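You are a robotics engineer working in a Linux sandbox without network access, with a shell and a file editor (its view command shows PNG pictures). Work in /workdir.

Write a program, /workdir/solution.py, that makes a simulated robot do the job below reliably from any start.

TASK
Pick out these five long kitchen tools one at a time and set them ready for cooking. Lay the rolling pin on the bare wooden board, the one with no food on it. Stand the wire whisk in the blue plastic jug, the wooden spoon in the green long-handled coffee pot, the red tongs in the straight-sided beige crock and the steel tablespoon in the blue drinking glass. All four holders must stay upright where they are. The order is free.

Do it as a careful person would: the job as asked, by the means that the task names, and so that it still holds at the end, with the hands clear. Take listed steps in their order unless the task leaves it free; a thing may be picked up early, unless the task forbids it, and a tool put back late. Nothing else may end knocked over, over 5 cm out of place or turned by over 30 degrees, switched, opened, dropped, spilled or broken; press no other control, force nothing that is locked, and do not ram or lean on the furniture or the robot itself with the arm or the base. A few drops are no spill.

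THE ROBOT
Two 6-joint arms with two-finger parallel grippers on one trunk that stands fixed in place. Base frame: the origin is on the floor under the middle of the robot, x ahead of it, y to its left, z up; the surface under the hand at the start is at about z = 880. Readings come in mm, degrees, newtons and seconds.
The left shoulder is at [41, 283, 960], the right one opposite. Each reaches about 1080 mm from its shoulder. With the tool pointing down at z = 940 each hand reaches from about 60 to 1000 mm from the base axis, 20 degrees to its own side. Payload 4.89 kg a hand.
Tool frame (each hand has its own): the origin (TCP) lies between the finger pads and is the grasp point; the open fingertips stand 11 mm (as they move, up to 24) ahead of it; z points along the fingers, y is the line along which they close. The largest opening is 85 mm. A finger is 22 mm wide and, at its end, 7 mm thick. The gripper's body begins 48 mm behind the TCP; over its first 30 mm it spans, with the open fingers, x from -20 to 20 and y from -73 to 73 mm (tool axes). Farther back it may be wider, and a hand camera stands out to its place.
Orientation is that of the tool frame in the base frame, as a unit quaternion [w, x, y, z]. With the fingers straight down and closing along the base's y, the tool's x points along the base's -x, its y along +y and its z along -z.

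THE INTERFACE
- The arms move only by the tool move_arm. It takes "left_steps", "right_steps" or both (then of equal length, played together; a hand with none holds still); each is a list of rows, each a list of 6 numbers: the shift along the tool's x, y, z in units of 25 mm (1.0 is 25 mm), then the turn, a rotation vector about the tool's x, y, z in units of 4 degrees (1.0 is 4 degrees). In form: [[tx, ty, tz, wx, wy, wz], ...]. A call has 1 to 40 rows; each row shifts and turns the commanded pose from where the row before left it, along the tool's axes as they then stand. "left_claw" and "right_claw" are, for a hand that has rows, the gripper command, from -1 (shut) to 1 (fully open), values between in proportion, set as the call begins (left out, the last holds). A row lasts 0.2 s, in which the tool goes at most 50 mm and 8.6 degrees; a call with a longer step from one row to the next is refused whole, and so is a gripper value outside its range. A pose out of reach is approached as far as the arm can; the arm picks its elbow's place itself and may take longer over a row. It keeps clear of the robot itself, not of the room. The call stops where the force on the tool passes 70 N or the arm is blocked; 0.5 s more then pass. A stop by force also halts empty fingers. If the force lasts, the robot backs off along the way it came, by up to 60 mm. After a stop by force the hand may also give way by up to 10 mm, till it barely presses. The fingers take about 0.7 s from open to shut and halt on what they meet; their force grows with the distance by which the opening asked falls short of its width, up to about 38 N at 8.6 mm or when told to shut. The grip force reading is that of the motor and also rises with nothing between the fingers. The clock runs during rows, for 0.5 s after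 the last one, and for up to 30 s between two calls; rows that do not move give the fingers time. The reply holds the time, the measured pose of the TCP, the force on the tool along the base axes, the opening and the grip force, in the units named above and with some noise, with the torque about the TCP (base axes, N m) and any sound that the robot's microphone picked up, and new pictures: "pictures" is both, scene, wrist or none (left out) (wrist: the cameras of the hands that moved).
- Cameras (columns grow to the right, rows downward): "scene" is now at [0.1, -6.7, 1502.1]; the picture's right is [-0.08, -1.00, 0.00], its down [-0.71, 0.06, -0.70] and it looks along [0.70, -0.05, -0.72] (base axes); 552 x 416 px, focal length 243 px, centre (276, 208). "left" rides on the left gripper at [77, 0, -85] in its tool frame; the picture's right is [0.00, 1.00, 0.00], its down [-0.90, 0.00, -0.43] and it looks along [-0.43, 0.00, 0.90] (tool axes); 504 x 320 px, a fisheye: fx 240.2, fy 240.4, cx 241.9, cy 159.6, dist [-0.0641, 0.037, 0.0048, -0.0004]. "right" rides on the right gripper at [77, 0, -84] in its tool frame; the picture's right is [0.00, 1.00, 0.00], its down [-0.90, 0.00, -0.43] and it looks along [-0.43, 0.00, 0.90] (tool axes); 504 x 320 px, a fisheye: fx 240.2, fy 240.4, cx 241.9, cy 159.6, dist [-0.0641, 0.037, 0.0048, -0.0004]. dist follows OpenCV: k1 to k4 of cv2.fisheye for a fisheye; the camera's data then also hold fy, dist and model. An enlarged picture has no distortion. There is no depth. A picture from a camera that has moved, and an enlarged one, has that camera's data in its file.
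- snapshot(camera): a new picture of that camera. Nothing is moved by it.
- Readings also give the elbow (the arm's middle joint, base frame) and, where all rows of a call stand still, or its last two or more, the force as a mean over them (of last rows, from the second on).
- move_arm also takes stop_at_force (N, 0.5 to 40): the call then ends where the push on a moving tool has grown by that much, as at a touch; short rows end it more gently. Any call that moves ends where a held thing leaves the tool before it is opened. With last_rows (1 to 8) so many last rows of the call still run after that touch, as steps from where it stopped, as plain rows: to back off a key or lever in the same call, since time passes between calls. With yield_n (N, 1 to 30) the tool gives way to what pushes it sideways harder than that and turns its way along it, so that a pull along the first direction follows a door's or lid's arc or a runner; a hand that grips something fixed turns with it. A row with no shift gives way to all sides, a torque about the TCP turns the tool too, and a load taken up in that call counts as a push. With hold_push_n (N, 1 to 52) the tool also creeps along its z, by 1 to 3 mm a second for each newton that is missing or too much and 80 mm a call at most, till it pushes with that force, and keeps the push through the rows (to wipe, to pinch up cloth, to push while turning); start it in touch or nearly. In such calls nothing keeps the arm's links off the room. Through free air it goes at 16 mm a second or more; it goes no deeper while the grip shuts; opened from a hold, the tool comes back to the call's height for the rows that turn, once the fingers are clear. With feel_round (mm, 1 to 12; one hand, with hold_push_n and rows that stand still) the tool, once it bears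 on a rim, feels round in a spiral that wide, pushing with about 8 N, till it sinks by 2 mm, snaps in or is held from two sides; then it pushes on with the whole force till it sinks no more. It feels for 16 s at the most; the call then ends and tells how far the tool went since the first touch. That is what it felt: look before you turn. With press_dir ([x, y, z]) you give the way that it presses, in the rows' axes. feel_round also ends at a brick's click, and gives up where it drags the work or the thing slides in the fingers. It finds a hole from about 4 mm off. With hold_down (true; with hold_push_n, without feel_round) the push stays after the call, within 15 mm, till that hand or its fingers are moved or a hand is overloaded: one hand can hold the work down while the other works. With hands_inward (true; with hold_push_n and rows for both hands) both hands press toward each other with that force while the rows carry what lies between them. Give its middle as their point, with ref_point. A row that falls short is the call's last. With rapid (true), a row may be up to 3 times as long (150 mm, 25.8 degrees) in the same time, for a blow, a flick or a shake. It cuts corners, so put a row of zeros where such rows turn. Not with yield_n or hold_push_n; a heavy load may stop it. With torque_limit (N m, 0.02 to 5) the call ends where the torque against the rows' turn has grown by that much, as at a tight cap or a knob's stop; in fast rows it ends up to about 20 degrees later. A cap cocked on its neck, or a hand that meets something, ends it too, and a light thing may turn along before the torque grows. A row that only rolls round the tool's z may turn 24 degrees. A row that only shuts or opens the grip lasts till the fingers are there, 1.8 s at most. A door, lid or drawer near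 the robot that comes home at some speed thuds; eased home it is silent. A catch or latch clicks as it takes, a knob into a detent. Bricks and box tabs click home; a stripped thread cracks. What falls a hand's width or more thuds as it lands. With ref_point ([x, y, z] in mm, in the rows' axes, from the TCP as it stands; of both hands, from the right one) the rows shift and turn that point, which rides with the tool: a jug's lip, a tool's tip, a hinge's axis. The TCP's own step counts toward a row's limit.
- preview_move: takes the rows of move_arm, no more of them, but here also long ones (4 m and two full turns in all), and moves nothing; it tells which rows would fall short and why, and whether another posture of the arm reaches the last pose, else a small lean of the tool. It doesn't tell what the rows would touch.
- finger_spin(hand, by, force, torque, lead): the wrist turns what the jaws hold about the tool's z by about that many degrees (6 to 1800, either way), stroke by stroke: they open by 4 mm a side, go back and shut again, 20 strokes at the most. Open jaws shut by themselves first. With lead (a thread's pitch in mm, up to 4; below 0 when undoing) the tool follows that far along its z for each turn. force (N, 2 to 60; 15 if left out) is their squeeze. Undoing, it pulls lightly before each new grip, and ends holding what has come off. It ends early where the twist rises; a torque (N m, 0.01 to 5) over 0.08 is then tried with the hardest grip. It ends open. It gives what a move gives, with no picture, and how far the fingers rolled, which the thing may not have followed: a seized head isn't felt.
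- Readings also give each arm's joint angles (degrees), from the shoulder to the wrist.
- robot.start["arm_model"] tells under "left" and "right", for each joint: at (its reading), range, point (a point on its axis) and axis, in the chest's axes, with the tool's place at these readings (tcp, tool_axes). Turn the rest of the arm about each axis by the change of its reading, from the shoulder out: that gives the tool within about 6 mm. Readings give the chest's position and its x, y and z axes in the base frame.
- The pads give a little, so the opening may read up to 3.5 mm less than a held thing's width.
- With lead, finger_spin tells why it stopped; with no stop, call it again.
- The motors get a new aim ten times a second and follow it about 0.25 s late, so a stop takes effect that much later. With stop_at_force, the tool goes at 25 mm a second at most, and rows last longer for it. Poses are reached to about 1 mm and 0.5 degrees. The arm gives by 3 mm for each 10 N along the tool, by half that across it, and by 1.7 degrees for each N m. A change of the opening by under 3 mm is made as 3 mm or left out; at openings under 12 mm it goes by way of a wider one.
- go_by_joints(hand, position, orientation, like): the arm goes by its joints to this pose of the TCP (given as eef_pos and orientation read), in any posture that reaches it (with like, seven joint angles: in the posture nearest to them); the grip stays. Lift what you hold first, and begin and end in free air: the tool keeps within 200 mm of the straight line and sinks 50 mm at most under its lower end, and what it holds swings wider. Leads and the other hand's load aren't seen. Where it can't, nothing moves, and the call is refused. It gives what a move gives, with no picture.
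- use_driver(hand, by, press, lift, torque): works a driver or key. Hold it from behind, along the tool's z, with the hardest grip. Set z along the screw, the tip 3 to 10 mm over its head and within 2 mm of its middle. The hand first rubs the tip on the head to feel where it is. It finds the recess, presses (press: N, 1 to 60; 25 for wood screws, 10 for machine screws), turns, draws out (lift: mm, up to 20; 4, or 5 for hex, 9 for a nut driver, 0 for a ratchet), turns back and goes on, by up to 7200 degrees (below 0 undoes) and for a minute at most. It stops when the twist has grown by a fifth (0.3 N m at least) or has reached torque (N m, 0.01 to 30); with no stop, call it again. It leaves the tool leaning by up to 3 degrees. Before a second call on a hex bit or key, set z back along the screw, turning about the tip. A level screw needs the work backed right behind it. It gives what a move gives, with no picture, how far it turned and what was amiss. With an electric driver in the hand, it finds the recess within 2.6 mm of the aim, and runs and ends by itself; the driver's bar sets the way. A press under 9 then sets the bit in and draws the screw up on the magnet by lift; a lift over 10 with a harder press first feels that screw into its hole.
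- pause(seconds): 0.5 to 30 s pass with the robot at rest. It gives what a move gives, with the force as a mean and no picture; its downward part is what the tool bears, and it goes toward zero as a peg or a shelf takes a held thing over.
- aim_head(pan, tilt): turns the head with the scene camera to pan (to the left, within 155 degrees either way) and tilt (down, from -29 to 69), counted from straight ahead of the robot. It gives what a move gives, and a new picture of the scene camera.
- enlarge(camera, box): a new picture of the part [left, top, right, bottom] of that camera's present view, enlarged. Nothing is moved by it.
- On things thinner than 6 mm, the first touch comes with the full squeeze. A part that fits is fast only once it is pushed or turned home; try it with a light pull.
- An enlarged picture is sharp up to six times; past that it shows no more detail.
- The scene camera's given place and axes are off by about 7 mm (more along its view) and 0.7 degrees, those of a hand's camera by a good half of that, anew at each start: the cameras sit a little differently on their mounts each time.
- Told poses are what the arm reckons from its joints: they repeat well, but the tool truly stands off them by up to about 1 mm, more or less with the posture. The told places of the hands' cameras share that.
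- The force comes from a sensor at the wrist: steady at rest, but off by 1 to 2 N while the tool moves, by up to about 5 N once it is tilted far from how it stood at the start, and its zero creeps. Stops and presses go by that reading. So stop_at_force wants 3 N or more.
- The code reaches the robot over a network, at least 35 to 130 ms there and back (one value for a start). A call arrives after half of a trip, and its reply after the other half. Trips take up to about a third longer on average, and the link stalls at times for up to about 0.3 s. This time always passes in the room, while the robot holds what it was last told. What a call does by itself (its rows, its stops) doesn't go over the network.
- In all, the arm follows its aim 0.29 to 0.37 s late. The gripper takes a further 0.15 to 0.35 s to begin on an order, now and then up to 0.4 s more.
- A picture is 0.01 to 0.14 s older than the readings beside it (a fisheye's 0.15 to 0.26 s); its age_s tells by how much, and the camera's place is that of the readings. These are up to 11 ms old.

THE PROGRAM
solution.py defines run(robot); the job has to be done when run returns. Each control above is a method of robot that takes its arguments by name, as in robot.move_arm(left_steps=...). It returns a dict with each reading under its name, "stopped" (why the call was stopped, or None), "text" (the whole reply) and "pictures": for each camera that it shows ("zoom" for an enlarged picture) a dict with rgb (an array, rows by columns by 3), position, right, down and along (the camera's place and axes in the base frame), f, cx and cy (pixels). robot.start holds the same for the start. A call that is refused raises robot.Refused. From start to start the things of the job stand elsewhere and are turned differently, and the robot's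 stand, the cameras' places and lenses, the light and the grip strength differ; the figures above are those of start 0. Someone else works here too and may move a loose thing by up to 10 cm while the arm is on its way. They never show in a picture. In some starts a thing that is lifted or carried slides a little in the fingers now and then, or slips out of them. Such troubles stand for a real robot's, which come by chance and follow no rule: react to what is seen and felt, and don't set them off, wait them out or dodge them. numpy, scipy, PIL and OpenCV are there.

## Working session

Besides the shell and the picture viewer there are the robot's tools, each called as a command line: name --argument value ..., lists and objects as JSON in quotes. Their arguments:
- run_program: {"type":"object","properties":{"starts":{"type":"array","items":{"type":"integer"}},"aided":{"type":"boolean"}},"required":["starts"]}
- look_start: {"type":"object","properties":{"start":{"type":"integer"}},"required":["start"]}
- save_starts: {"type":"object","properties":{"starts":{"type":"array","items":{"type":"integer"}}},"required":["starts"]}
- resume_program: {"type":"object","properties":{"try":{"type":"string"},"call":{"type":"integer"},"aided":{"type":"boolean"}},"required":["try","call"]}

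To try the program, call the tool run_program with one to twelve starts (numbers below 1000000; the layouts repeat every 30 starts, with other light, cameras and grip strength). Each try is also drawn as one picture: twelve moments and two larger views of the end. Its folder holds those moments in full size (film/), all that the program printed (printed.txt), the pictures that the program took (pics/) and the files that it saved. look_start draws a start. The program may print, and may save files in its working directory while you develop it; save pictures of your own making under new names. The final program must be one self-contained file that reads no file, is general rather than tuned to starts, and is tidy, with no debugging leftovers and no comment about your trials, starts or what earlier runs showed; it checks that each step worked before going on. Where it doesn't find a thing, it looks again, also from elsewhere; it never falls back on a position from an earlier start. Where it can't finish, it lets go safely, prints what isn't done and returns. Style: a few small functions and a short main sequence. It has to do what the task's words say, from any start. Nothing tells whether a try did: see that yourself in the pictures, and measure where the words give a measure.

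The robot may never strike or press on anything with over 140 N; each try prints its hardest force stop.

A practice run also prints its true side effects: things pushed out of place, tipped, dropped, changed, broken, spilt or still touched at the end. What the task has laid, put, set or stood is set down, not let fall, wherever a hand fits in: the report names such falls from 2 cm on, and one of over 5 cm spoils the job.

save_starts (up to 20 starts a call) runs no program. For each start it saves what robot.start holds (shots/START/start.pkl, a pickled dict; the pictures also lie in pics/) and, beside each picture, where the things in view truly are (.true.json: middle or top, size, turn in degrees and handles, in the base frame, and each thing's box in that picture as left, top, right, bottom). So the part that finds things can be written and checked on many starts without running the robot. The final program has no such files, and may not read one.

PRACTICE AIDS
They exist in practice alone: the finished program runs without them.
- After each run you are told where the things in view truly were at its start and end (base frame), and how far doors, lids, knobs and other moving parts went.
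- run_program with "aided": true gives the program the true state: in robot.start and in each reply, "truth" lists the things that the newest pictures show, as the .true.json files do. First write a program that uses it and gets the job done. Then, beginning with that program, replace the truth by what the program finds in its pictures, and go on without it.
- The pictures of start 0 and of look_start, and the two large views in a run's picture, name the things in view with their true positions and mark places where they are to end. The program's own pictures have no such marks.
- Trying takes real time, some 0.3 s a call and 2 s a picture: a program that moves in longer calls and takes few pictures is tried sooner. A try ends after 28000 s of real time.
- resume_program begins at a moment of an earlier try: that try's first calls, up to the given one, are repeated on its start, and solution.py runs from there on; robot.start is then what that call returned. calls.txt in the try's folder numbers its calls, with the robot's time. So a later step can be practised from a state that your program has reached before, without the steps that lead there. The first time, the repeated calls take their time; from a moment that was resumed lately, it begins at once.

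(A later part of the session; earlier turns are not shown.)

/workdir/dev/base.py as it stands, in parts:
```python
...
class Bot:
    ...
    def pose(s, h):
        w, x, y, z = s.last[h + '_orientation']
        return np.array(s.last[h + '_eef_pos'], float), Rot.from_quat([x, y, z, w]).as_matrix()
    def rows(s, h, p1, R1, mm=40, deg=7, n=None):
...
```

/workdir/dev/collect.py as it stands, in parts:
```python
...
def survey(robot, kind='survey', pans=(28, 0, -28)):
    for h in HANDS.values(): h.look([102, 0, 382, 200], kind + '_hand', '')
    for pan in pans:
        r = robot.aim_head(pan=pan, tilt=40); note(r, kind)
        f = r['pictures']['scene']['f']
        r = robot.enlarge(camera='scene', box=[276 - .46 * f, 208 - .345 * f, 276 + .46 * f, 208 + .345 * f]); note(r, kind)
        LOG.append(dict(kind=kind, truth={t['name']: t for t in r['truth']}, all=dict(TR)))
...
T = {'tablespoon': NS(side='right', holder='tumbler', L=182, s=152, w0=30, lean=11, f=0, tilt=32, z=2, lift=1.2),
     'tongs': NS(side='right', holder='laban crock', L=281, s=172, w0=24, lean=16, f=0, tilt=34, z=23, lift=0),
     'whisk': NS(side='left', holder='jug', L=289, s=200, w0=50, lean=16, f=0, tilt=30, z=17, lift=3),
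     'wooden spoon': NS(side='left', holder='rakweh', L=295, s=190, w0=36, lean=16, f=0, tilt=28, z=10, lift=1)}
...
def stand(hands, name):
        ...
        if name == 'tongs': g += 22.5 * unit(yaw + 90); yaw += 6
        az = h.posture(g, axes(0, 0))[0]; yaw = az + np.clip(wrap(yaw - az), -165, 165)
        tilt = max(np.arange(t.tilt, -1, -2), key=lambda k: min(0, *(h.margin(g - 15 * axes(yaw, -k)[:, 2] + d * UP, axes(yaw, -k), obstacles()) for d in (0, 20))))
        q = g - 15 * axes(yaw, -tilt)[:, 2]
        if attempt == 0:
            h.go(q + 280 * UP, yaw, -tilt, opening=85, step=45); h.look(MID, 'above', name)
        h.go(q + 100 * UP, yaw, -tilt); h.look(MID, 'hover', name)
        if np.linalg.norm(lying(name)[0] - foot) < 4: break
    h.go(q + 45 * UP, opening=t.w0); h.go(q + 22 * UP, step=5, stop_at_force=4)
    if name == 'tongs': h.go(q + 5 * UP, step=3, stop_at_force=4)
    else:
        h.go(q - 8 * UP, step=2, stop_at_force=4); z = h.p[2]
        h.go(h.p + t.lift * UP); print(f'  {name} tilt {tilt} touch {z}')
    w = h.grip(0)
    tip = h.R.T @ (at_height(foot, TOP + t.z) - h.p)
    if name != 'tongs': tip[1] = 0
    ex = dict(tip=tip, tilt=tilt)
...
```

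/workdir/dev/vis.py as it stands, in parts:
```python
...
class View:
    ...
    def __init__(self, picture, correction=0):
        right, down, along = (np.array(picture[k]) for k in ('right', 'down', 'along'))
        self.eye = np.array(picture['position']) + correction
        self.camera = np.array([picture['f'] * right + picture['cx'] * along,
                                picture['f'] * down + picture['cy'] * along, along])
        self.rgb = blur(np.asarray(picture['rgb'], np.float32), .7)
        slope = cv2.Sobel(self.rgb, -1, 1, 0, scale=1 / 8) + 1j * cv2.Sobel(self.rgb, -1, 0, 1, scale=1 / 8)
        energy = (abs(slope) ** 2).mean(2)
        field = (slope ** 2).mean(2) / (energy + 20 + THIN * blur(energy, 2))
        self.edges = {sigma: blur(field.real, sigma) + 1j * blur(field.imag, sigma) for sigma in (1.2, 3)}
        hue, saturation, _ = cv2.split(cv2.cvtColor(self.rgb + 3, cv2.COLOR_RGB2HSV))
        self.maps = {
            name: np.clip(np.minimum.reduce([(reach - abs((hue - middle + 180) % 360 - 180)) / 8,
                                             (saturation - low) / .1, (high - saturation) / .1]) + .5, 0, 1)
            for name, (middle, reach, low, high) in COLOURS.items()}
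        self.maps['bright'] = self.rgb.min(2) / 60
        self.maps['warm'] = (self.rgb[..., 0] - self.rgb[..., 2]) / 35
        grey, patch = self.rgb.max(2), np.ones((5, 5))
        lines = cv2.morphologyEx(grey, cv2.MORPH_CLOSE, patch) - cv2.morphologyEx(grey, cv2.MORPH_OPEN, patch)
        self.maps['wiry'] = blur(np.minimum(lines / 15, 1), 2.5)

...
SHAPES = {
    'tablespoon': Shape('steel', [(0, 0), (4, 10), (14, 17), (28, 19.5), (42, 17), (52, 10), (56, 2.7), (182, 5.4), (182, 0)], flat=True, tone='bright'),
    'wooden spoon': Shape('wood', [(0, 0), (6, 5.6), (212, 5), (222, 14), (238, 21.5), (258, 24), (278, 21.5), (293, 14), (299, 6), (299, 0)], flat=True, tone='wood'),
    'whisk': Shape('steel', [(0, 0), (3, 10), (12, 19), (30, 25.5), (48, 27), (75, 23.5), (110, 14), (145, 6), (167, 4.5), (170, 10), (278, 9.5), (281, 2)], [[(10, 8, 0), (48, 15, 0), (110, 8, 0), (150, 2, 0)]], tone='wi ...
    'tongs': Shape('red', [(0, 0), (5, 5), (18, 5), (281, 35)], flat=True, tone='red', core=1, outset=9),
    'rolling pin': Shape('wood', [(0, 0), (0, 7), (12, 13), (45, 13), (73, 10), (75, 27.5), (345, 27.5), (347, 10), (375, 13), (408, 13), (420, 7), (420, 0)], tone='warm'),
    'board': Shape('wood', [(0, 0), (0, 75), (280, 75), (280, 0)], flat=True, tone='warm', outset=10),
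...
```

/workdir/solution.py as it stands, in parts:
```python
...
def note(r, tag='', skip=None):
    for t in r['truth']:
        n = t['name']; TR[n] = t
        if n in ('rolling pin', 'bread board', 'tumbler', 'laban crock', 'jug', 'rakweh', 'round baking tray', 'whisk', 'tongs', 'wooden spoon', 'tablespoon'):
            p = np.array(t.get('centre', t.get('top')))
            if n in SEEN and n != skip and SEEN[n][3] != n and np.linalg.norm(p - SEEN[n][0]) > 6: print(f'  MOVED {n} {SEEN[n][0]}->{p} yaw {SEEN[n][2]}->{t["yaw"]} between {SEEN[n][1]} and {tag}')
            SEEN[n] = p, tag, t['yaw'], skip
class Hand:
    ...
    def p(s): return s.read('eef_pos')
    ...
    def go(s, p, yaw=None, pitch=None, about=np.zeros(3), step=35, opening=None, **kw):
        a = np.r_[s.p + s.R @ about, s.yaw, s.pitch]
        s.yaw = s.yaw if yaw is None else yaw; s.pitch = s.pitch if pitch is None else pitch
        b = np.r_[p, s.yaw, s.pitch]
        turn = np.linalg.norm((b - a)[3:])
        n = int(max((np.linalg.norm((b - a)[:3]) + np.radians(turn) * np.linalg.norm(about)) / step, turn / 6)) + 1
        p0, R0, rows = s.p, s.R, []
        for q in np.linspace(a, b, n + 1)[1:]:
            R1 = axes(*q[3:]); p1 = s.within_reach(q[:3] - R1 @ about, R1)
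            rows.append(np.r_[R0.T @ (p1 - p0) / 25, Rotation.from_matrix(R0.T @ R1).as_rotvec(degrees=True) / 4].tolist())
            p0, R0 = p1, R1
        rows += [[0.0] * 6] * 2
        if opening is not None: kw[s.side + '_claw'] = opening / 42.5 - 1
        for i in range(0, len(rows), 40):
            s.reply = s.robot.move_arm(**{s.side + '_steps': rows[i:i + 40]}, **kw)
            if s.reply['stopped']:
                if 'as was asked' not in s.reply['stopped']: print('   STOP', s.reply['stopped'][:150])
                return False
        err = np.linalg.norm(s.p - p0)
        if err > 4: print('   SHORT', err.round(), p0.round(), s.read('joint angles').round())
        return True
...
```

```bash
cd /workdir; cat > dev/main.py <<'E'
"""Stand four kitchen tools in their holders and lay the rolling pin on the bare board.

Things are found by fitting outlines of known size to the pictures of the hand cameras. One hand
carries a tool while the other one watches it from the side. Lengths are in mm, angles in degrees.
"""
from collections import namedtuple
from itertools import product

import cv2
import numpy as np
from scipy.spatial.transform import Rotation

UP = np.array([0.0, 0.0, 1.0])
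COUNTER = 880
CARRY_HEIGHT = 1075
REACH = 808
ATTEMPTS = 6


class Setback(Exception):
    """A step did not work and has to be begun anew."""


def heading(yaw):
    yaw = np.radians(yaw)
    return np.stack([np.cos(yaw), np.sin(yaw), 0 * yaw], -1)


def at_height(points, z):
    return np.insert(np.asarray(points, float)[..., :2], 2, z, axis=-1)


def wrap(angle, period=360):
    return (angle + period / 2) % period - period / 2


def unit(vectors):
    return vectors / np.linalg.norm(vectors, axis=-1, keepdims=True)


def grid(*ranges):
    return np.stack(np.meshgrid(*ranges), -1).reshape(-1, len(ranges)).astype(float)


def resample(line, count):
    line = np.array(line, float)
    run = np.r_[0, np.cumsum(np.linalg.norm(np.diff(line, axis=0), axis=1))]
    return np.stack([np.interp(np.linspace(0, run[-1], count), run, c) for c in line.T], 1)


def ring(x, radius, stop=180):
    turn = np.radians(np.linspace(0, stop, 20))
    return np.c_[x + 0 * turn, radius * np.sin(turn), radius * np.cos(turn)]


def blur(image, sigma):
    return cv2.GaussianBlur(image, (0, 0), sigma)


# ---------------------------------------------------------------- the things

class Shape:
    """An outline, given by one half: x runs along the thing, y across it, z out of its plane.

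    `colour` names the map that must be high inside, `tone` one that must be higher inside than
    outside. A shape that is not flat is round, and is rolled about x to face the camera."""

    def __init__(self, colour, tone, profile, lines=(), flat=False, core=(.94, .5, 1), outset=6):
        self.colour, self.tone, self.flat, self.length = colour, tone, flat, profile[-1][0]
        half = resample(np.pad(profile, ((0, 0), (0, 1))), 33)
        middle = np.array([self.length / 2, 0, 0])
        outward = unit(np.cross(UP, np.gradient(half, axis=0)))
        lines = [half, *(resample(line, 17) for line in lines)]
        self.starts, self.ends, self.inside, self.outside = (
            np.vstack([points, points * (1, -1, 1)]).astype(np.float32) for points in
            (np.vstack([line[:-1] for line in lines]), np.vstack([line[1:] for line in lines]),
             middle + (half - middle) * core, half + outset * outward))


def vessel(colour, profile, wall):
    (_, base), (height, rim) = profile[0], profile[-1]
    return Shape(colour, None, profile, [ring(height, rim), ring(height, rim - wall), ring(0, base, 90)])


Holder = namedtuple('Holder', 'name shape radius rim floor')
JUG = Holder('blue jug', vessel('blue', [(0, 50), (130, 58)], 3), 58, 1010, 884)
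POT = Holder('green pot', vessel('green', [(0, 51), (20, 53), (50, 46), (80, 40), (110, 48)], 2), 52, 990, 884)
CROCK = Holder('beige crock', vessel('wood', [(0, 47), (105, 54)], 5), 55, 985, 886)
GLASS = Holder('blue glass', vessel('blue', [(0, 29), (105, 35.5)], 2.5), 36, 985, 890)

Flat = namedtuple('Flat', 'name shape height')
BOARD = Flat('bare board', Shape('wood', 'warm', [(0, 0), (0, 75), (280, 75), (280, 0)], flat=True, outset=10), 892)

# A tool's outline begins at its foot, the end that goes into the holder. It lies at `height` and is
# gripped `grip` from the foot, where it is `width` wide, with the hand tilted by up to `tilt`.
Tool = namedtuple('Tool', 'name shape height grip width opening tilt lean goal')
TABLESPOON = Tool('tablespoon', Shape(
    'steel', 'bright', [(0, 0), (4, 10), (14, 17), (28, 19.5), (42, 17), (52, 10), (56, 2.7), (182, 5.4), (182, 0)],
    flat=True), 884, grip=152, width=11, opening=30, tilt=32, lean=11, goal=GLASS)
TONGS = Tool('tongs', Shape(
    'red', 'red', [(0, 0), (5, 5), (18, 5), (281, 35)],
    flat=True, core=1, outset=9), 908, grip=172, width=4.5, opening=24, tilt=34, lean=16, goal=CROCK)
PIN = Tool('rolling pin', Shape(
    'wood', 'warm', [(0, 0), (0, 7), (12, 13), (45, 13), (73, 10), (75, 27.5), (345, 27.5), (347, 10), (375, 13),
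                     (408, 13), (420, 7), (420, 0)]), 914, grip=210, width=55, opening=69, tilt=0, lean=0, goal=BOARD)
WHISK = Tool('whisk', Shape(
    'steel', 'wiry', [(0, 0), (3, 10), (12, 19), (30, 25.5), (48, 27), (75, 23.5), (110, 14), (145, 6), (167, 4.5),
                      (170, 10), (278, 9.5), (281, 2)], [[(10, 8, 0), (48, 15, 0), (110, 8, 0), (150, 2, 0)]],
    outset=12), 903, grip=200, width=20, opening=50, tilt=30, lean=16, goal=JUG)
WOODEN_SPOON = Tool('wooden spoon', Shape(
    'wood', 'wood', [(0, 0), (6, 5.6), (212, 5), (222, 14), (238, 21.5), (258, 24), (278, 21.5), (293, 14), (299, 6),
                     (299, 0)], flat=True), 891, grip=190, width=11, opening=36, tilt=28, lean=16, goal=POT)
FINGER_PADS = Shape('steel', None, [(-26.5, 49.6), (11, 49.6), (11, 42.6), (-26.5, 42.6), (-26.5, 49.6)],
                    [[(11, 42.6, 0), (11, 42.6, 22), (-26.5, 42.6, 22)]], flat=True)

# Hue, its half range, least and greatest saturation.
COLOURS = {'wood': (40, 25, .17, .68), 'red': (356, 18, .42, 2), 'blue': (218, 28, .3, 2),
           'green': (140, 32, .3, 2), 'steel': (0, 400, -1, .38), 'fruit': (30, 55, .62, 2)}


# ---------------------------------------------------------------- seeing

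class View:
    """An undistorted picture, prepared for matching shapes."""

    def __init__(self, picture, correction):
        right, down, along = (np.array(picture[k]) for k in ('right', 'down', 'along'))
        self.eye = np.array(picture['position']) + correction
        self.camera = np.array([picture['f'] * right + picture['cx'] * along,
                                picture['f'] * down + picture['cy'] * along, along])
        rgb = blur(np.asarray(picture['rgb'], np.float32), .7)
        # Squaring the slope doubles its angle, so that an edge counts alike from either side.
        slope = (cv2.Sobel(rgb, -1, 1, 0) + 1j * cv2.Sobel(rgb, -1, 0, 1)) / 8
        field = (slope ** 2).mean(2) / ((abs(slope) ** 2).mean(2) + 20)
        self.edges = {sigma: blur(field.real, sigma) + 1j * blur(field.imag, sigma) for sigma in (1.2, 3)}
        hue, saturation, value = cv2.split(cv2.cvtColor(rgb + 3, cv2.COLOR_RGB2HSV))
        self.maps = {name: np.clip(.5 + np.minimum.reduce([(reach - abs(wrap(hue - middle))) / 8,
                                                           10 * (saturation - low), 10 * (high - saturation)]), 0, 1)
                     for name, (middle, reach, low, high) in COLOURS.items()}
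        closed, opened = (cv2.morphologyEx(value, op, np.ones((5, 5))) for op in (cv2.MORPH_CLOSE, cv2.MORPH_OPEN))
        self.maps.update(bright=rgb.min(2) / 60, warm=(rgb[..., 0] - rgb[..., 2]) / 35,
                         wiry=blur(np.minimum((closed - opened) / 15, 1), 2.5))

    def pixels(self, points, origin=np.zeros(3), frame=np.eye(3)):
        """Where points given in one or many frames show, as column + 1j * row."""
        offset = ((origin - self.eye) @ self.camera.T).astype(np.float32)
        ray = (self.camera @ frame).astype(np.float32) @ points.T + offset[..., None]
        return (ray[..., 0, :] + 1j * ray[..., 1, :]) / np.maximum(ray[..., 2, :], 1)

    def match(self, shape, origin, axis, across, sigma):
        """How well the shape shows in each of the poses, up to 1."""
        across = across if shape.flat else unit(np.cross(self.eye - origin, axis))
        origin, axis, across = np.broadcast_arrays(origin, axis, across)
        frame = np.stack([axis, across, np.cross(axis, across)], -1)
        start, end, inside, outside = (self.pixels(points, origin, frame) for points in
                                       (shape.starts, shape.ends, shape.inside, shape.outside))
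        along = (end - start).conj() / (abs(end - start) + 1e-3)
        edges = -(sample(self.edges[sigma], (start + end) / 2) * along ** 2).real
        score = (edges.mean(1) + np.minimum(*np.hsplit(edges, 2)).mean(1)) / 2
        if shape.tone:
            inner, outer = sample(self.maps[shape.tone], inside), sample(self.maps[shape.tone], outside)
            score = (score + (inner - outer).mean(1) / 2 / np.sqrt(np.hstack([inner, outer]).var(1) + .02)) / 2
        return score * sample(self.maps[shape.colour], inside).mean(1)

    def edge_places(self, height):
        """Points of the picture's edges and their yaws, taken to lie at a height."""
        rows, columns = 2 * np.array(np.nonzero(abs(self.edges[1.2][::2, ::2]) > .4))
        pixel = columns + .5 + 1j * (rows + .5)
        ends = []
        for end in (pixel, pixel + 1j * np.sqrt(self.edges[1.2][rows, columns])):
            ray = np.c_[end.real, end.imag, np.ones(len(end))] @ np.linalg.inv(self.camera).T
            ends.append(self.eye + ray * (height - self.eye[2]) / np.minimum(ray[:, 2:], -1e-3))
        step = ends[1] - ends[0]
        return ends[0], np.degrees(np.arctan2(step[:, 1], step[:, 0]))


def sample(image, pixels):
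    rows, columns = image.shape
    x, y = pixels.real.astype(np.int32), pixels.imag.astype(np.int32)
    seen = (x >= 0) & (x < columns) & (y >= 0) & (y < rows)
    return image.ravel()[(y * columns + x) * seen] * seen


def best_fit(view, shape, frames, seeds, spread):
    """The best score and its parameters, searched near the seeds; `frames` turns parameters into poses."""
    def scores(trials, sigma):
        return np.concatenate([view.match(shape, *frames(part), sigma)
                               for part in np.array_split(trials, len(trials) // 2000 + 1)])

    if not len(seeds):
        return 0.0, None
    random = np.random.default_rng(0)
    best = seeds[np.argsort(-scores(seeds, 3))[:150]]
    for scale, sigma, keep in ((1, 3, 40), (.6, 3, 20), (.4, 1.2, 12), (.3, 1.2, 6), (.15, 1.2, 3), (.08, 1.2, 1)):
        steps = np.vstack([np.zeros(len(spread)), random.normal(size=(59, len(spread))) * spread * scale])
        trials = best[:, None] + steps
        table = scores(np.vstack(trials), sigma).reshape(len(best), -1)
        order = np.argsort(-table.max(1))[:keep]
        best = trials[order, table.argmax(1)[order]]
    return float(table.max()), best[0]


def fit_lying(view, thing, near=None):
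    """Score and pose (x and y of the middle, yaw from foot to top) of a thing that lies flat."""
    shape = thing.shape

    def frames(poses):
        axis = heading(poses[:, 2])
        return at_height(poses, thing.height) - shape.length / 2 * axis, axis, heading(poses[:, 2] + 90)

    # Each edge in the picture may be a certain straight piece of the outline, lying either way round.
    (x, y, _), (dx, dy, _) = shape.starts[22], shape.ends[22] - shape.starts[22]
    points, yaws = view.edge_places(thing.height)
    yaws = np.r_[yaws, yaws + 180] - np.degrees(np.arctan2(dy, dx))
    middles = np.vstack([points, points]) - (x - shape.length / 2) * heading(yaws) - y * heading(yaws + 90)
    likely = (abs(middles[:, 0] - 660) < 250) & (abs(middles[:, 1]) < 800)
    if near is not None:
        likely &= np.hypot(*(middles[:, :2] - near[:2]).T) < 140
    return best_fit(view, shape, frames, np.c_[middles[:, :2], yaws][likely], (5, 5, 2.5))


def fit_holder(view, holder, others, near=None):
    """Score and place of an upright holder, away from the places of the others."""
    seeds = grid(np.arange(420, 1130, 7), np.arange(-750, 750, 7))
    for other in others:
        seeds = seeds[np.hypot(*(seeds - other).T) > 70]
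    if near is not None:
        seeds = seeds[np.hypot(*(seeds - near).T) < 140]
    return best_fit(view, holder.shape, lambda places: (at_height(places, COUNTER), UP, None), seeds, (5, 5))


def fit_held(view, hand, tool, foot, axis):
    """Score, foot and axis (tool frame) of a tool that may have swung and slid since it was gripped."""
    pads = np.array([0, 0, 15.0])

    def shifted(changes):
        swings = Rotation.from_euler('y', changes[:, :1], degrees=True)
        return pads + swings.apply(foot - pads - changes[:, 1:] * axis), swings.apply(axis)

    def frames(changes):
        feet, axes = (vectors @ hand.rotation.T for vectors in shifted(changes))
        return hand.position + feet, axes, unit(np.cross(np.cross(axes, hand.rotation[:, 1]), axes))

    score, change = best_fit(view, tool.shape, frames, grid(np.arange(-24, 25), np.arange(-30, 31, 3)), (.5, 2))
    return (score, *(vectors[0] for vectors in shifted(change[None])))


def fit_standing(view, tool, place):
    """Score and pose (foot, crossing of the rim's plane, roll) of a tool that stands in its holder."""
    holder = tool.goal

    def frames(poses):
        within = holder.radius / np.maximum(holder.radius, np.hypot(poses[:, 0:4:2], poses[:, 1:4:2]))
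        feet = at_height(place + poses[:, :2] * within[:, :1], holder.floor)
        axes = unit(at_height(place + poses[:, 2:4] * within[:, 1:], holder.rim) - feet)
        return feet, axes, unit(np.cross(axes, heading(poses[:, 4])))

    way, lean, roll = grid(np.arange(0, 360, 6), np.arange(.1, 1, .1), np.arange(0, 180, 30)).T
    crossings = holder.radius * lean[:, None] * heading(way)[:, :2]
    return best_fit(view, tool.shape, frames, np.c_[-.8 * crossings, crossings, roll], (4, 4, 3, 3, 12))


# ---------------------------------------------------------------- moving

def tool_axes(yaw, pitch):
    """The fingers point down, swung by `pitch` toward `yaw`; the camera is on the side away from `yaw`."""
    return Rotation.from_euler('ZY', [yaw, 180 - pitch], degrees=True).as_matrix()


class Hand:
    # Balls round the gripper, its camera and the wrist: middle in the tool frame, and radius.
    BODY = np.array([[0, 48, -55, 22], [0, -48, -55, 22], [0, 0, -90, 40], [0, 0, -135, 42],
                     [0, 0, -185, 42], [0, 0, -242, 55], [77, 0, -92, 32]])

    def __init__(self, robot, side, sign):
        self.robot, self.side, self.sign, self.reply = robot, side, sign, robot.start
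        self.lens = robot.start['pictures'][side]
        self.camera_axes = np.array([self.lens[k] for k in ('right', 'down', 'along')]) @ self.rotation
        self.camera_place = (self.lens['position'] - self.position) @ self.rotation
        self.camera_error = np.zeros(3)
        self.taken_from = None

    @property
    def position(self):
        return np.array(self.reply[self.side + '_eef_pos'], float)

    @property
    def rotation(self):
        return Rotation.from_quat(np.roll(self.reply[self.side + '_orientation'], -1)).as_matrix()

    @property
    def width(self):
        return self.reply[self.side + '_grip_width']

    @property
    def angles(self):
        across, fingers = self.rotation.T[1:]
        plane = self.posture(self.position, self.rotation)[0]
        yaw = plane + wrap(np.degrees(np.arctan2(-across[0], across[1])) - plane)
        return yaw, np.degrees(np.arctan2(fingers @ heading(yaw), -fingers[2]))

    def posture(self, position, rotation):
        """Yaw of the arm's plane, stretch of the arm and the place of its first wrist joint."""
        shoulder = np.array([60, 420 * self.sign, 960])
        wrist = position - 242 * rotation[:, 2] - shoulder
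        plane = np.degrees(np.arctan2(wrist[1], wrist[0]) + self.sign * np.arcsin(min(1, 134 / np.hypot(*wrist[:2]))))
        joint = wrist - 100 * unit(np.cross(rotation[:, 2], heading(plane + 90)))
        return plane, np.hypot(joint @ heading(plane), joint[2]), shoulder + joint

    def shortfall(self, position, rotation, obstacles):
        """By how much a pose is out of reach, or too near the obstacles (x, y, radius, top)."""
        plane, stretch, joint = self.posture(position, rotation)
        forearm_end = joint + 127 * self.sign * heading(plane + 90)
        balls = np.vstack([position + self.BODY[:, :3] @ rotation.T, joint, forearm_end])
        room = min(np.min(np.hypot(np.maximum(0, np.hypot(*(balls[:, :2] - (x, y)).T) - radius),
                                   np.maximum(0, balls[:, 2] - top)) - np.r_[self.BODY[:, 3], 55, 60])
                   for x, y, radius, top in obstacles)
        return max(0, 8 - room, stretch - REACH)

    def within_reach(self, position, rotation):
        while (posture := self.posture(position, rotation))[1] > REACH:
            position = position - 3 * heading(posture[0])
        return position

    def move(self, target, yaw=None, pitch=None, about=np.zeros(3), step=35, opening=None, touch=None):
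        """Bring the point `about` of the tool frame to the target; true if a touch ended the move."""
        position, rotation = self.position, self.rotation
        start = np.r_[position + rotation @ about, self.angles]
        end = np.r_[target, start[3] if yaw is None else yaw, start[4] if pitch is None else pitch]
        shift, turn = np.linalg.norm((end - start)[:3]), np.linalg.norm((end - start)[3:])
        count = int(max((shift + np.radians(turn) * np.linalg.norm(about)) / step, turn / 6)) + 1
        rows = []
        for pose in np.linspace(start, end, count + 1)[1:]:
            next_rotation = tool_axes(*pose[3:])
            next_position = self.within_reach(pose[:3] - next_rotation @ about, next_rotation)
            swing = Rotation.from_matrix(rotation.T @ next_rotation).as_rotvec(degrees=True)
            rows.append([*((next_position - position) @ rotation / 25), *(swing / 4)])
            position, rotation = next_position, next_rotation
        return self.play(rows + [[0] * 6] * 2, opening, touch)

    def play(self, rows, opening=None, touch=None):
        options = {} if touch is None else {'stop_at_force': touch}
        if opening is not None:
            options[self.side + '_claw'] = opening / 42.5 - 1
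        for first in range(0, len(rows), 40):
            self.reply = self.robot.move_arm(**{self.side + '_steps': rows[first:first + 40]}, **options)
            if self.reply['stopped'] and touch is None:
                raise Setback(self.reply['stopped'])
            if self.reply['stopped']:
                return True
        return False

    def grip(self, opening):
        self.play([[0] * 6] * 4, opening)

    def park(self, shift=0):
        self.move([430 + shift / 2, self.sign * (300 + shift), 1370], 0, 16, opening=85, step=45)

    def look(self, point, radius):
        """An enlarged picture of what lies within a radius of a point."""
        ray = self.camera_axes @ ((point - self.position) @ self.rotation - self.camera_place)
        off_axis = np.arctan2(np.hypot(*ray[:2]), ray[2]) * unit(ray[:2])
        size = np.array(self.lens['rgb'].shape[1::-1])
        half = min(size[1] / 2, self.lens['f'] * np.arctan(radius / np.linalg.norm(ray)))
        middle = np.clip((self.lens['cx'], self.lens['cy']) + self.lens['f'] * off_axis, half, size - half)
        reply = self.robot.enlarge(camera=self.side, box=[round(v) for v in (*(middle - half), *(middle + half))])
        return View(reply['pictures']['zoom'], self.rotation @ self.camera_error)

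    def calibrate(self):
        """Find out where the camera truly sits from how it sees the open fingers."""
        def frames(errors):
            return self.position + ((11, 0, 0) - errors) @ self.rotation.T, self.rotation[:, 2], self.rotation[:, 1]

        span = np.arange(-10, 11, 1.5)
        view = self.look(self.position, 75)
        self.camera_error = best_fit(view, FINGER_PADS, frames, grid(span, span, span), (1, 1, 1))[1]

    def watch(self, place, worker):
        """Turn the camera on a place from aside of the working hand."""
        plane = worker.posture(at_height(place, 1000), tool_axes(0, 0))[0]
        x, y, _ = at_height(place, 0) - 380 * heading(plane - 50 * self.sign)
        spot = np.array([max(x, 500), self.sign * max(self.sign * y, -30), 1300])
        way = at_height(place, 1000) - spot
        self.move(spot, np.degrees(np.arctan2(way[1], way[0])),
                  np.degrees(np.arctan2(np.hypot(*way[:2]), -way[2])) - 15, step=45)

    def let_go(self, opening):
        self.grip(opening)
        self.taken_from = None
        self.move(self.position - 50 * self.rotation[:, 2] + 10 * UP, step=12)
        self.move(self.position - 50 * self.rotation[:, 2] + 40 * UP)
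        self.move(self.position - 20 * self.rotation[:, 2] + 80 * UP, opening=85)


# ---------------------------------------------------------------- the job

def require(condition, complaint):
    if not condition:
        raise Setback(complaint)


def found(thing, fits, least):
    score, pose = max(fits, key=lambda fit: fit[0])
    require(score > least, f'the {thing.name} is not in sight')
    return pose


class Kitchen:
    def __init__(self, robot):
        self.left, self.right = Hand(robot, 'left', 1), Hand(robot, 'right', -1)
        self.places = {}
        self.released = {}
        for hand in (self.left, self.right):
            hand.park()
            hand.calibrate()

    def survey(self, tool, attempt):
        """Find the empty holders, the board and the tool, from a different lookout at each attempt."""
        views = []
        for hand in (self.left, self.right):
            hand.park((0, -90, 70)[attempt % 3])
            views += [hand.look(np.array([660, hand.position[1] + side, COUNTER]), 400) for side in (-190, 190)]
        filled = [placed.goal for placed in self.released if placed is not tool]
        for holder in (JUG, POT, CROCK, GLASS):
            if holder not in filled:
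                score, place = max((fit_holder(view, holder, self.others(holder)) for view in views),
                                   key=lambda fit: fit[0])
                if score > .25:
                    self.places[holder] = place
        if tool is PIN:
            self.places[BOARD] = found(BOARD, [fit_lying(view, BOARD) for view in views], .45)
        require(tool.goal in self.places, f'the {tool.goal.name} is not in sight')
        return found(tool, [fit_lying(view, tool) for view in views], .35)

    def others(self, holder):
        return [place[:2] for other, place in self.places.items() if other not in (holder, BOARD)]

    def obstacles(self):
        """Upright cylinders (x, y, radius, top) round the holders and what stands in them."""
        cylinders = [(*place, holder.radius, holder.rim) for holder, place in self.places.items() if holder is not BOARD]
        for tool, (_, yaw) in self.released.items():
            if tool is not PIN:
                cylinders += [(*(self.places[tool.goal] + .3 * part * heading(yaw)[:2]), 35, tool.goal.floor + part + 15)
                              for part in (.55 * tool.shape.length, .9 * tool.shape.length)]
        return cylinders

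    def plan_grasp(self, hand, tool, pose):
        """The point between the pads, and the hand's yaw and pitch."""
        yaw = pose[2]
        point = at_height(pose, tool.height) + (tool.grip - tool.shape.length / 2) * heading(yaw)
        plane = hand.posture(point, tool_axes(0, 0))[0]
        if tool is PIN:
            return point, plane + wrap(yaw - plane, 180), 0
        if tool is TONGS:  # by one arm, since they lie open over other things
            point, yaw = point + 22.5 * heading(yaw + 90) - 5 * UP, yaw + 6

        def cost(angles):
            rotation = tool_axes(*angles)
            position = point - 15 * rotation[:, 2]
            twist = abs(angles[0] - hand.posture(position, rotation)[0])
            return (10 * max(0, twist - 172) + abs(wrap(angles[0] - yaw)) + angles[1] / 100
                    + max(hand.shortfall(position + lift * UP, rotation, self.obstacles()) for lift in (0, 20)))

        yaws = wrap(yaw + np.arange(-12, 13, 2) - plane) + plane
        return point, *min(product(yaws, range(-tool.tilt, 1, 2)), key=cost)

    def hover(self, hand, tool, pose):
        """Hold the hand over the tool until two looks agree on where it lies."""
        point, yaw, pitch = self.plan_grasp(hand, tool, pose)
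        hand.move(point + 300 * UP, yaw, pitch, step=45)
        for _ in range(6):
            hand.move(point + 140 * UP, yaw, pitch or -20)
            view = hand.look(at_height(pose, tool.height), 300)
            before, pose = pose, found(tool, [fit_lying(view, tool, pose)], .35)
            point, yaw, pitch = self.plan_grasp(hand, tool, pose)
            if np.hypot(*(pose - before)[:2]) < 6 and abs(wrap(pose[2] - before[2], 180)) < 3:
                return point, yaw, pitch
        raise Setback(f'the {tool.name} does not lie still')

    def pick(self, hand, tool, pose):
        """Grip and lift the tool; gives its foot and its axis in the tool frame."""
        point, yaw, pitch = self.hover(hand, tool, pose)
        grasp = point - 5 * UP if tool is PIN else point - 15 * tool_axes(yaw, pitch)[:, 2]
        hand.move(grasp + 55 * UP, yaw, pitch, opening=tool.opening)
        if tool is PIN:
            hand.move(grasp, yaw, pitch, step=5, touch=5)
        else:
            require(not hand.move(grasp + 24 * UP, yaw, pitch, step=5, touch=4), 'something is in the way')
            if hand.move(grasp + (5 if tool is TONGS else -14) * UP, yaw, pitch, step=2, touch=4):
                hand.move(hand.position + 1.5 * UP, yaw, pitch)
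        require(hand.position[2] < grasp[2] + 18, f'the fingers do not get down to the {tool.name}')
        hand.grip(0)
        require(abs(hand.width - tool.width) < 2.5 + tool.width / 8, f'the fingers missed the {tool.name}')
        hand.taken_from = hand.position, yaw, pitch
        axis = heading(yaw - 6 * (tool is TONGS))
        foot = point - tool.grip * axis - (22.5 * np.cross(UP, axis) if tool is TONGS else 0)
        foot, axis = (foot - hand.position) @ hand.rotation, axis @ hand.rotation
        hand.move(hand.position + 35 * UP + 7 * heading(yaw + 90) * (tool is TONGS), step=8)
        hand.move(at_height(hand.position, 1015 if tool is PIN else CARRY_HEIGHT + 20))
        return foot, axis

    def plan_insertion(self, hand, tool, foot, axis):
        """The hand's yaw and pitch that stand the tool in its holder, leaning away from the robot."""
        holder, place = tool.goal, self.places[tool.goal]
        plane = hand.posture(at_height(place, holder.floor), tool_axes(0, 0))[0]
        upright = np.degrees(np.arctan2(-axis[0], axis[2])) if False else 90 - np.degrees(np.arctan2(-axis[2], -axis[0]))

        def cost(option):
            turn, lean = option
            rotation = tool_axes(plane + turn, upright - lean)
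            return abs(turn) / 60 - lean / 6 + max(
                hand.shortfall(at_height(place, z) - rotation @ foot, rotation, self.obstacles())
                for z in (holder.floor, holder.rim + 12))

        turn, lean = min(product(range(-60, 61, 10), range(tool.lean, -13, -2)), key=cost)
        return plane + turn, upright - lean

    def stand(self, hand, watcher, tool, foot, axis):
        """Carry the tool over its holder, aim it by what the watcher sees, and lower it to the floor."""
        holder, gripped = tool.goal, (foot, axis)
        yaw, pitch = self.plan_insertion(hand, tool, foot, axis)
        hand.move(at_height(hand.position - (50, 0, 0), CARRY_HEIGHT + foot[2]), yaw, 0)
        hand.move(at_height(self.places[holder], CARRY_HEIGHT), yaw, pitch, about=foot)
        watcher.watch(self.places[holder], hand)
        for _ in range(8):
            require(hand.width > tool.width / 2, f'the {tool.name} has slipped out')
            view = watcher.look(at_height(self.places[holder], holder.rim + 50), 210)
            fit = fit_holder(view, holder, self.others(holder), self.places[holder])
            place = self.places[holder] = found(holder, [fit], .2)
            score, *held = fit_held(view, hand, tool, *gripped)
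            foot, axis = held if score > .2 else (foot, axis)
            miss = hand.position + hand.rotation @ foot - at_height(place, holder.rim + 20)
            if np.hypot(*miss[:2]) > 6 or miss[2] > 15:
                yaw, pitch = self.plan_insertion(hand, tool, foot, axis)
                if np.hypot(*miss[:2]) > 30:
                    hand.move(at_height(hand.position + hand.rotation @ foot, CARRY_HEIGHT), about=foot)
                    hand.move(at_height(place, CARRY_HEIGHT), yaw, pitch, about=foot)
                hand.move(at_height(place, holder.rim + 20), yaw, pitch, about=foot, step=20)
                continue
            if not hand.move(at_height(place, holder.floor + 20), yaw, pitch, about=foot, step=5, touch=4):
                hand.move(hand.position - 45 * UP, step=1.6, touch=3)
            if (hand.position + hand.rotation @ foot)[2] < holder.floor + 25:
                self.released[tool] = hand, yaw
                return hand.let_go(tool.opening)
            hand.move(at_height(hand.position + hand.rotation @ foot, holder.rim + 40), about=foot, step=15)
        raise Setback(f'the {tool.name} does not go into the {holder.name}')

    def plan_pin(self, hand, view):
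        """The place and yaw nearest the board's middle line at which the pin's handles touch nothing."""
        board = self.places[BOARD]
        span = np.arange(-300, 301, 6)
        points = at_height(board[:2] + grid(span, span), 912)
        fruit = points[sample(blur(view.maps['fruit'], 2), view.pixels(points)) > .7]
        circles = np.vstack([np.c_[fruit[:, :2], np.zeros(len(fruit))], np.array(self.obstacles())[:, :3]])
        plane = hand.posture(at_height(board, 1000), tool_axes(0, 0))[0]

        def cost(option):
            shift, turn = option
            line = board[:2] + shift * heading(board[2])[:2] + np.outer(np.linspace(-200, 200, 21), heading(board[2] + turn)[:2])
            room = np.min(np.linalg.norm(line[:, None] - circles[:, :2], axis=2) - circles[:, 2])
            return 10 * max(0, 28 - room) + abs(shift) + 5 * abs(turn)

        shift, turn = min(product(range(-70, 71, 10), range(-12, 13, 3)), key=cost)
        return at_height(board, 1015) + shift * heading(board[2]), plane + wrap(board[2] + turn - plane, 180)

    def lay(self, hand, watcher):
        """Carry the pin round the holders to the board, look at the board anew, and set the pin down."""
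        board = self.places[BOARD]
        hand.move(at_height([480, hand.position[1]], 1015), step=25)
        hand.move(at_height([480, board[1]], 1015), wrap(board[2], 180), step=25)
        watcher.watch(board[:2], hand)
        for _ in range(6):
            view = watcher.look(at_height(self.places[BOARD], BOARD.height), 330)
            self.places[BOARD] = found(BOARD, [fit_lying(view, BOARD, self.places[BOARD])], .35)
            target, yaw = self.plan_pin(hand, view)
            arrived = np.linalg.norm(hand.position - target) < 15
            hand.move(target, yaw, 0, step=25)
            require(hand.width > PIN.width / 2, 'the rolling pin has slipped out')
            if arrived:
                hand.move(at_height(target, 950), step=20)
                hand.move(at_height(target, 900), step=2.5, touch=6)
                self.released[PIN] = hand, yaw
                return hand.let_go(PIN.opening)
        raise Setback('the board does not lie still')

    def other(self, hand):
        return self.right if hand is self.left else self.left

    def is_in_place(self, tool):
        if tool not in self.released:
            return False
        hand, _ = self.released[tool]
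        watcher, place = self.other(hand), self.places[tool.goal]
        watcher.watch(place[:2], hand)
        if tool is PIN:
            view = watcher.look(at_height(place, BOARD.height), 330)
            score, pose = fit_lying(view, PIN._replace(height=BOARD.height + 27.5), place)
            result = score > .25 and (abs((pose - place) @ np.c_[heading(place[2]), heading(place[2] + 90)]) < (110, 60)).all()
        else:
            view = watcher.look(at_height(place, tool.goal.rim + 20), 210)
            result = fit_standing(view, tool, place)[0] > .2
        watcher.park()
        return result

    def put(self, tool, attempt):
        pose = self.survey(tool, attempt)
        hand = self.left if pose[1] + self.places[tool.goal][1] > 0 else self.right
        try:
            foot, axis = self.pick(hand, tool, pose)
            if tool is PIN:
                self.lay(hand, self.other(hand))
            else:
                self.stand(hand, self.other(hand), tool, foot, axis)
        except Setback:
            self.other(hand).park()
            if hand.taken_from and hand.width > 2:
                position, yaw, pitch = hand.taken_from
                hand.move(hand.position + 80 * UP)
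                hand.move(at_height(position, 1200), yaw, pitch)
                hand.move(position + 80 * UP)
                hand.move(position, step=3, touch=5)
            hand.let_go(tool.opening)
            raise

    def finish(self, tool):
        for attempt in range(ATTEMPTS):
            try:
                if self.is_in_place(tool):
                    return True
                self.put(tool, attempt)
            except Setback as setback:
                print(f'{tool.name}: {setback}')
        return self.is_in_place(tool)


def run(robot):
    kitchen = Kitchen(robot)
    tools = (TABLESPOON, TONGS, PIN, WHISK, WOODEN_SPOON)
    for tool in tools:
        kitchen.finish(tool)
    kitchen.left.park()
    kitchen.right.park()
    undone = [tool for tool in tools if not kitchen.finish(tool)]
    for tool in undone:
        print(f'Not done: the {tool.name} is not seen at the {tool.goal.name}.')
    if not undone:
        print('All five tools are in their places.')
E
sed -i 's/upright = np.degrees(np.arctan2(-axis\[0\], axis\[2\])) if False else 90/upright = 90/' dev/main.py
python3 - <<'E'
import sys; sys.path.insert(0,'dev')
from main import *
R=tool_axes(0,-30); axis=heading(0)@R; print(axis, 90 - np.degrees(np.arctan2(-axis[2], -axis[0])), tool_axes(0,60)@axis)
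for t in (TABLESPOON,TONGS,PIN,WHISK,WOODEN_SPOON,BOARD): print(t.name,t.shape.starts[22],t.shape.ends[22])
E
```

```text
[-0.8660254  0.        -0.5      ] 59.999999999999986 [-4.14340874e-16  0.00000000e+00  1.00000000e+00]
tablespoon [123.8573     4.154085   0.      ] [130.21144    4.290245   0.      ]
tongs [192.5807    24.914148   0.      ] [201.42264   25.922733   0.      ]
rolling pin [297.82147  27.5       0.     ] [312.45837  27.5       0.     ]
whisk [191.02925    9.902642   0.      ] [200.53409    9.858639   0.      ]
wooden spoon [215.49466    8.145191   0.      ] [223.0851    14.508641   0.      ]
bare board [220.625  75.      0.   ] [234.0625  75.       0.    ]
```

```bash
cd /workdir; sed -i 's/shape.starts\[22\], shape.ends\[22\] - shape.starts\[22\]/shape.starts[20], shape.ends[20] - shape.starts[20]/' dev/main.py
cat > dev/wrap.py <<'E'


# ================= development wrapper (not part of the final program)
import pickle, sys, time
LOG, TR, OUT = [], {}, []
TN = {'bare board': 'bread board', 'blue jug': 'jug', 'green pot': 'rakweh', 'beige crock': 'laban crock', 'blue glass': 'tumbler'}
NOW = {}
def say(*a, loud=False):
    s = f'{NOW.get("t", 0):6.1f} #{NOW.get("n", 0)} ' + ' '.join(str(np.round(x, 1)) if isinstance(x, np.ndarray) else f'{x:.2f}' if isinstance(x, float) else str(x) for x in a)
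    OUT.append(s)
    if loud: print(s)
class Proxy:
    def __init__(s, robot): s.r = robot; s.start = robot.start; s.note(robot.start)
    def note(s, r):
        NOW['t'] = r.get('time', NOW.get('t', 0)); NOW['r'] = r
        for t in r.get('truth') or []: TR[t['name']] = t
        return r
    def move_arm(s, **k):
        NOW['n'] = NOW.get('n', 0) + 1; r = s.note(s.r.move_arm(**k))
        if r['stopped']: say('stop', r['stopped'][:110], loud='as was asked' not in r['stopped'])
        return r
    def enlarge(s, camera, box):
        NOW['n'] = NOW.get('n', 0) + 1; r = s.note(s.r.enlarge(camera=camera, box=box)); p = r['pictures']['zoom']; L = s.start['pictures'][camera]
        v, u = np.indices(p['rgb'].shape[:2]); x, y = (u - p['cx']) / p['f'], (v - p['cy']) / p['f']; q = np.hypot(x, y) + 1e-9; th = np.arctan(q)
        k = th * (1 + sum(d * th ** (2 * i + 2) for i, d in enumerate(L['dist']))) / q
        U, V = L['cx'] + L['f'] * k * x, L['cy'] + L['f'] * k * y
        p['rgb'] = p['rgb'] * ((U >= 0) & (U < 504) & (V >= 0) & (V < 320))[..., None]
        return r
_look = Hand.look
HANDS = {}
def look(self, point, radius):
    HANDS[self.side] = self
    v = _look(self, point, radius); f = sys._getframe(1)
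    while f.f_code.co_name == '<listcomp>': f = f.f_back
    tool = f.f_locals.get('tool', PIN if f.f_code.co_name == 'lay' else None)
    v.entry = dict(kind=f.f_code.co_name, name=tool and tool.name, side=self.side, p=self.position, R=self.rotation, cal=self.camera_error, n=NOW['n'], all=dict(TR), fits=[],
                   hands={k: (h.position, h.rotation, h.width) for k, h in HANDS.items()})
    LOG.append(v.entry); return v
Hand.look = look
def true_pose(name, T):
    t = T.get(TN.get(name, name))
    if t is None: return None
    if 'top' in t: return np.array(t['top'][:2])
    c = np.array(t['centre'])
    if name == 'tablespoon': return np.r_[c[:2] + 3 * heading(t['yaw'] + 90)[:2], t['yaw'] - 90]
    if name == 'tongs': return np.r_[(np.array(t['handles'][0]) + 21.5 * heading(t['yaw']))[:2], t['yaw']]
    return np.r_[c[:2], t['yaw'] + 180 * (name == 'whisk')]
def error(name, q, T):
    tp = true_pose(name, T)
    if tp is None or q is None: return None
    e = q - tp
    if len(e) == 3:
        e[2] = wrap(e[2], 180 if name in ('bare board', 'rolling pin') else 360); e[:2] = e[:2] @ heading(tp[2])[:2], e[:2] @ heading(tp[2] + 90)[:2]
    return e
def patch(fn):
    old = globals()[fn]
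    def new(view, thing, *a):
        s, q = old(view, thing, *a); e = error(thing.name, q, TR) if fn != 'fit_standing' else q
        view.entry['fits'].append(dict(fn=fn, name=thing.name, s=s, q=q, e=e, args=a))
        if view.entry['kind'] != 'survey' or s > .25: say(view.entry['kind'], view.entry['side'], view.entry['n'], fn, thing.name, s, e if e is not None else q)
        return s, q
    globals()[fn] = new
for fn in ('fit_lying', 'fit_holder', 'fit_standing'): patch(fn)
_held = fit_held
def fit_held(view, hand, tool, foot, axis):
    s, f, a = _held(view, hand, tool, foot, axis); t = TR.get(tool.name); e = None
    if t: e = ((np.array(t.get('handles', [t['centre']])[0]) - hand.position) @ hand.rotation - f); e = np.array([e @ a, e @ np.cross(a, [0, 1, 0]), e[1]])
    view.entry['fits'].append(dict(fn='fit_held', name=tool.name, s=s, q=(f, a), e=e, args=(hand.side, foot, axis)))
    say('held', view.entry['n'], tool.name, s, 'foot change', f - foot, 'true mark (along, off, side)', e)
    return s, f, a
fit_held, _fit_held = fit_held, None
_grip = Hand.grip
def grip(self, opening):
    _grip(self, opening); say('grip', self.side, opening, self.width, self.position, np.array(self.angles))
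Hand.grip = grip
_run = run
def run(robot):
    t0 = time.process_time()
    try: _run(Proxy(robot))
    finally:
        say('cpu', time.process_time() - t0, {k: h.camera_error.round(1).tolist() for k, h in HANDS.items()})
        pickle.dump(LOG, open('log.pkl', 'wb')); open('dev.txt', 'w').write('\n'.join(OUT) + '\n')
E
cat > dev/mk.sh <<'E'
#!/bin/sh
# dev build: program + logging wrapper;  "mk.sh final" = program alone
cd /workdir; if [ "$1" = final ]; then cp dev/main.py solution.py; else cat dev/main.py dev/wrap.py > solution.py; fi; python3 -c "import solution"
E
chmod +x dev/mk.sh; dev/mk.sh
```

```text
(no output)
```

run_program --starts '[42]' --aided true

```text
start 42: the program ran to its end; ended at 675 s after 319 calls; force stops 0; side effects: none; picture: runs/015_start42/film.png
truly, at the start (base frame, mm): rolling pin middle [665.0, 70.0, 915.0], turned 180.0 degrees; bread board middle [570.0, -357.0, 886.0], turned -92.0 degrees; tablespoon middle [634.0, -175.0, 883.0], turned 90.0 degrees; tumbler top [1018.0, 82.0, 890.0], turned 121.0 degrees; tongs middle [704.0, -16.0, 905.0], turned 177.0 degrees; laban crock top [850.0, -180.0, 886.0], turned 90.0 degrees; whisk middle [700.0, 145.0, 911.0], turned 180.0 degrees; jug top [733.0, 389.0, 884.0], turned 103.0 degrees; wooden spoon middle [700.0, 1.0, 892.0], turned -179.0 degrees; rakweh top [586.0, 418.0, 884.0], turned 90.0 degrees; coffee pot middle [586.0, 487.0, 955.0], turned 90.0 degrees; measuring jug middle [727.0, 413.0, 945.0], turned 103.0 degrees; round baking tray middle [700.0, 70.0, 894.0], turned 90.0 degrees
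truly, at the end (base frame, mm): rolling pin middle [575.0, -378.0, 920.0], turned 87.0 degrees; bread board middle [570.0, -357.0, 886.0], turned -92.0 degrees; tablespoon middle [998.0, 73.0, 970.0], turned 167.0 degrees; tumbler top [1018.0, 82.0, 890.0], turned 121.0 degrees; tongs middle [901.0, -174.0, 1004.0], turned -14.0 degrees; laban crock top [851.0, -177.0, 886.0], turned 92.0 degrees; whisk middle [764.0, 392.0, 1008.0], turned -170.0 degrees; jug top [731.0, 388.0, 884.0], turned 103.0 degrees; wooden spoon middle [631.0, 433.0, 1004.0], turned 16.0 degrees; rakweh top [586.0, 418.0, 884.0], turned 90.0 degrees
truly, parts that move: coffee mill crank turns from 0 (shut) to 360 (open) degrees: 0 at the start, 0 to 0 on the way, 0 at the end; nutcracker crank turns from 0 (shut) to 1080 (open) degrees: 0 at the start, 0 to 0 on the way, 0 at the end; nutcracker ram slides from 0 (shut) to 31 (open) mm: 0 at the start, 0 to 0 on the way, 0 at the end; citrus press ram slides from 0 (shut) to 75 (open) mm: -0 at the start, -0 to -0 on the way, -0 at the end; dough press lever turns from 0 (shut) to 85 (open) degrees: -0 at the start, -0 to -0 on the way, -0 at the end
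tablespoon: the tablespoon does not lie still
tablespoon: something is in the way
tablespoon: the tablespoon does not lie still
tablespoon: the tablespoon does not lie still
tablespoon: something is in the way
rolling pin: the rolling pin is not in sight
All five tools are in their places.
```

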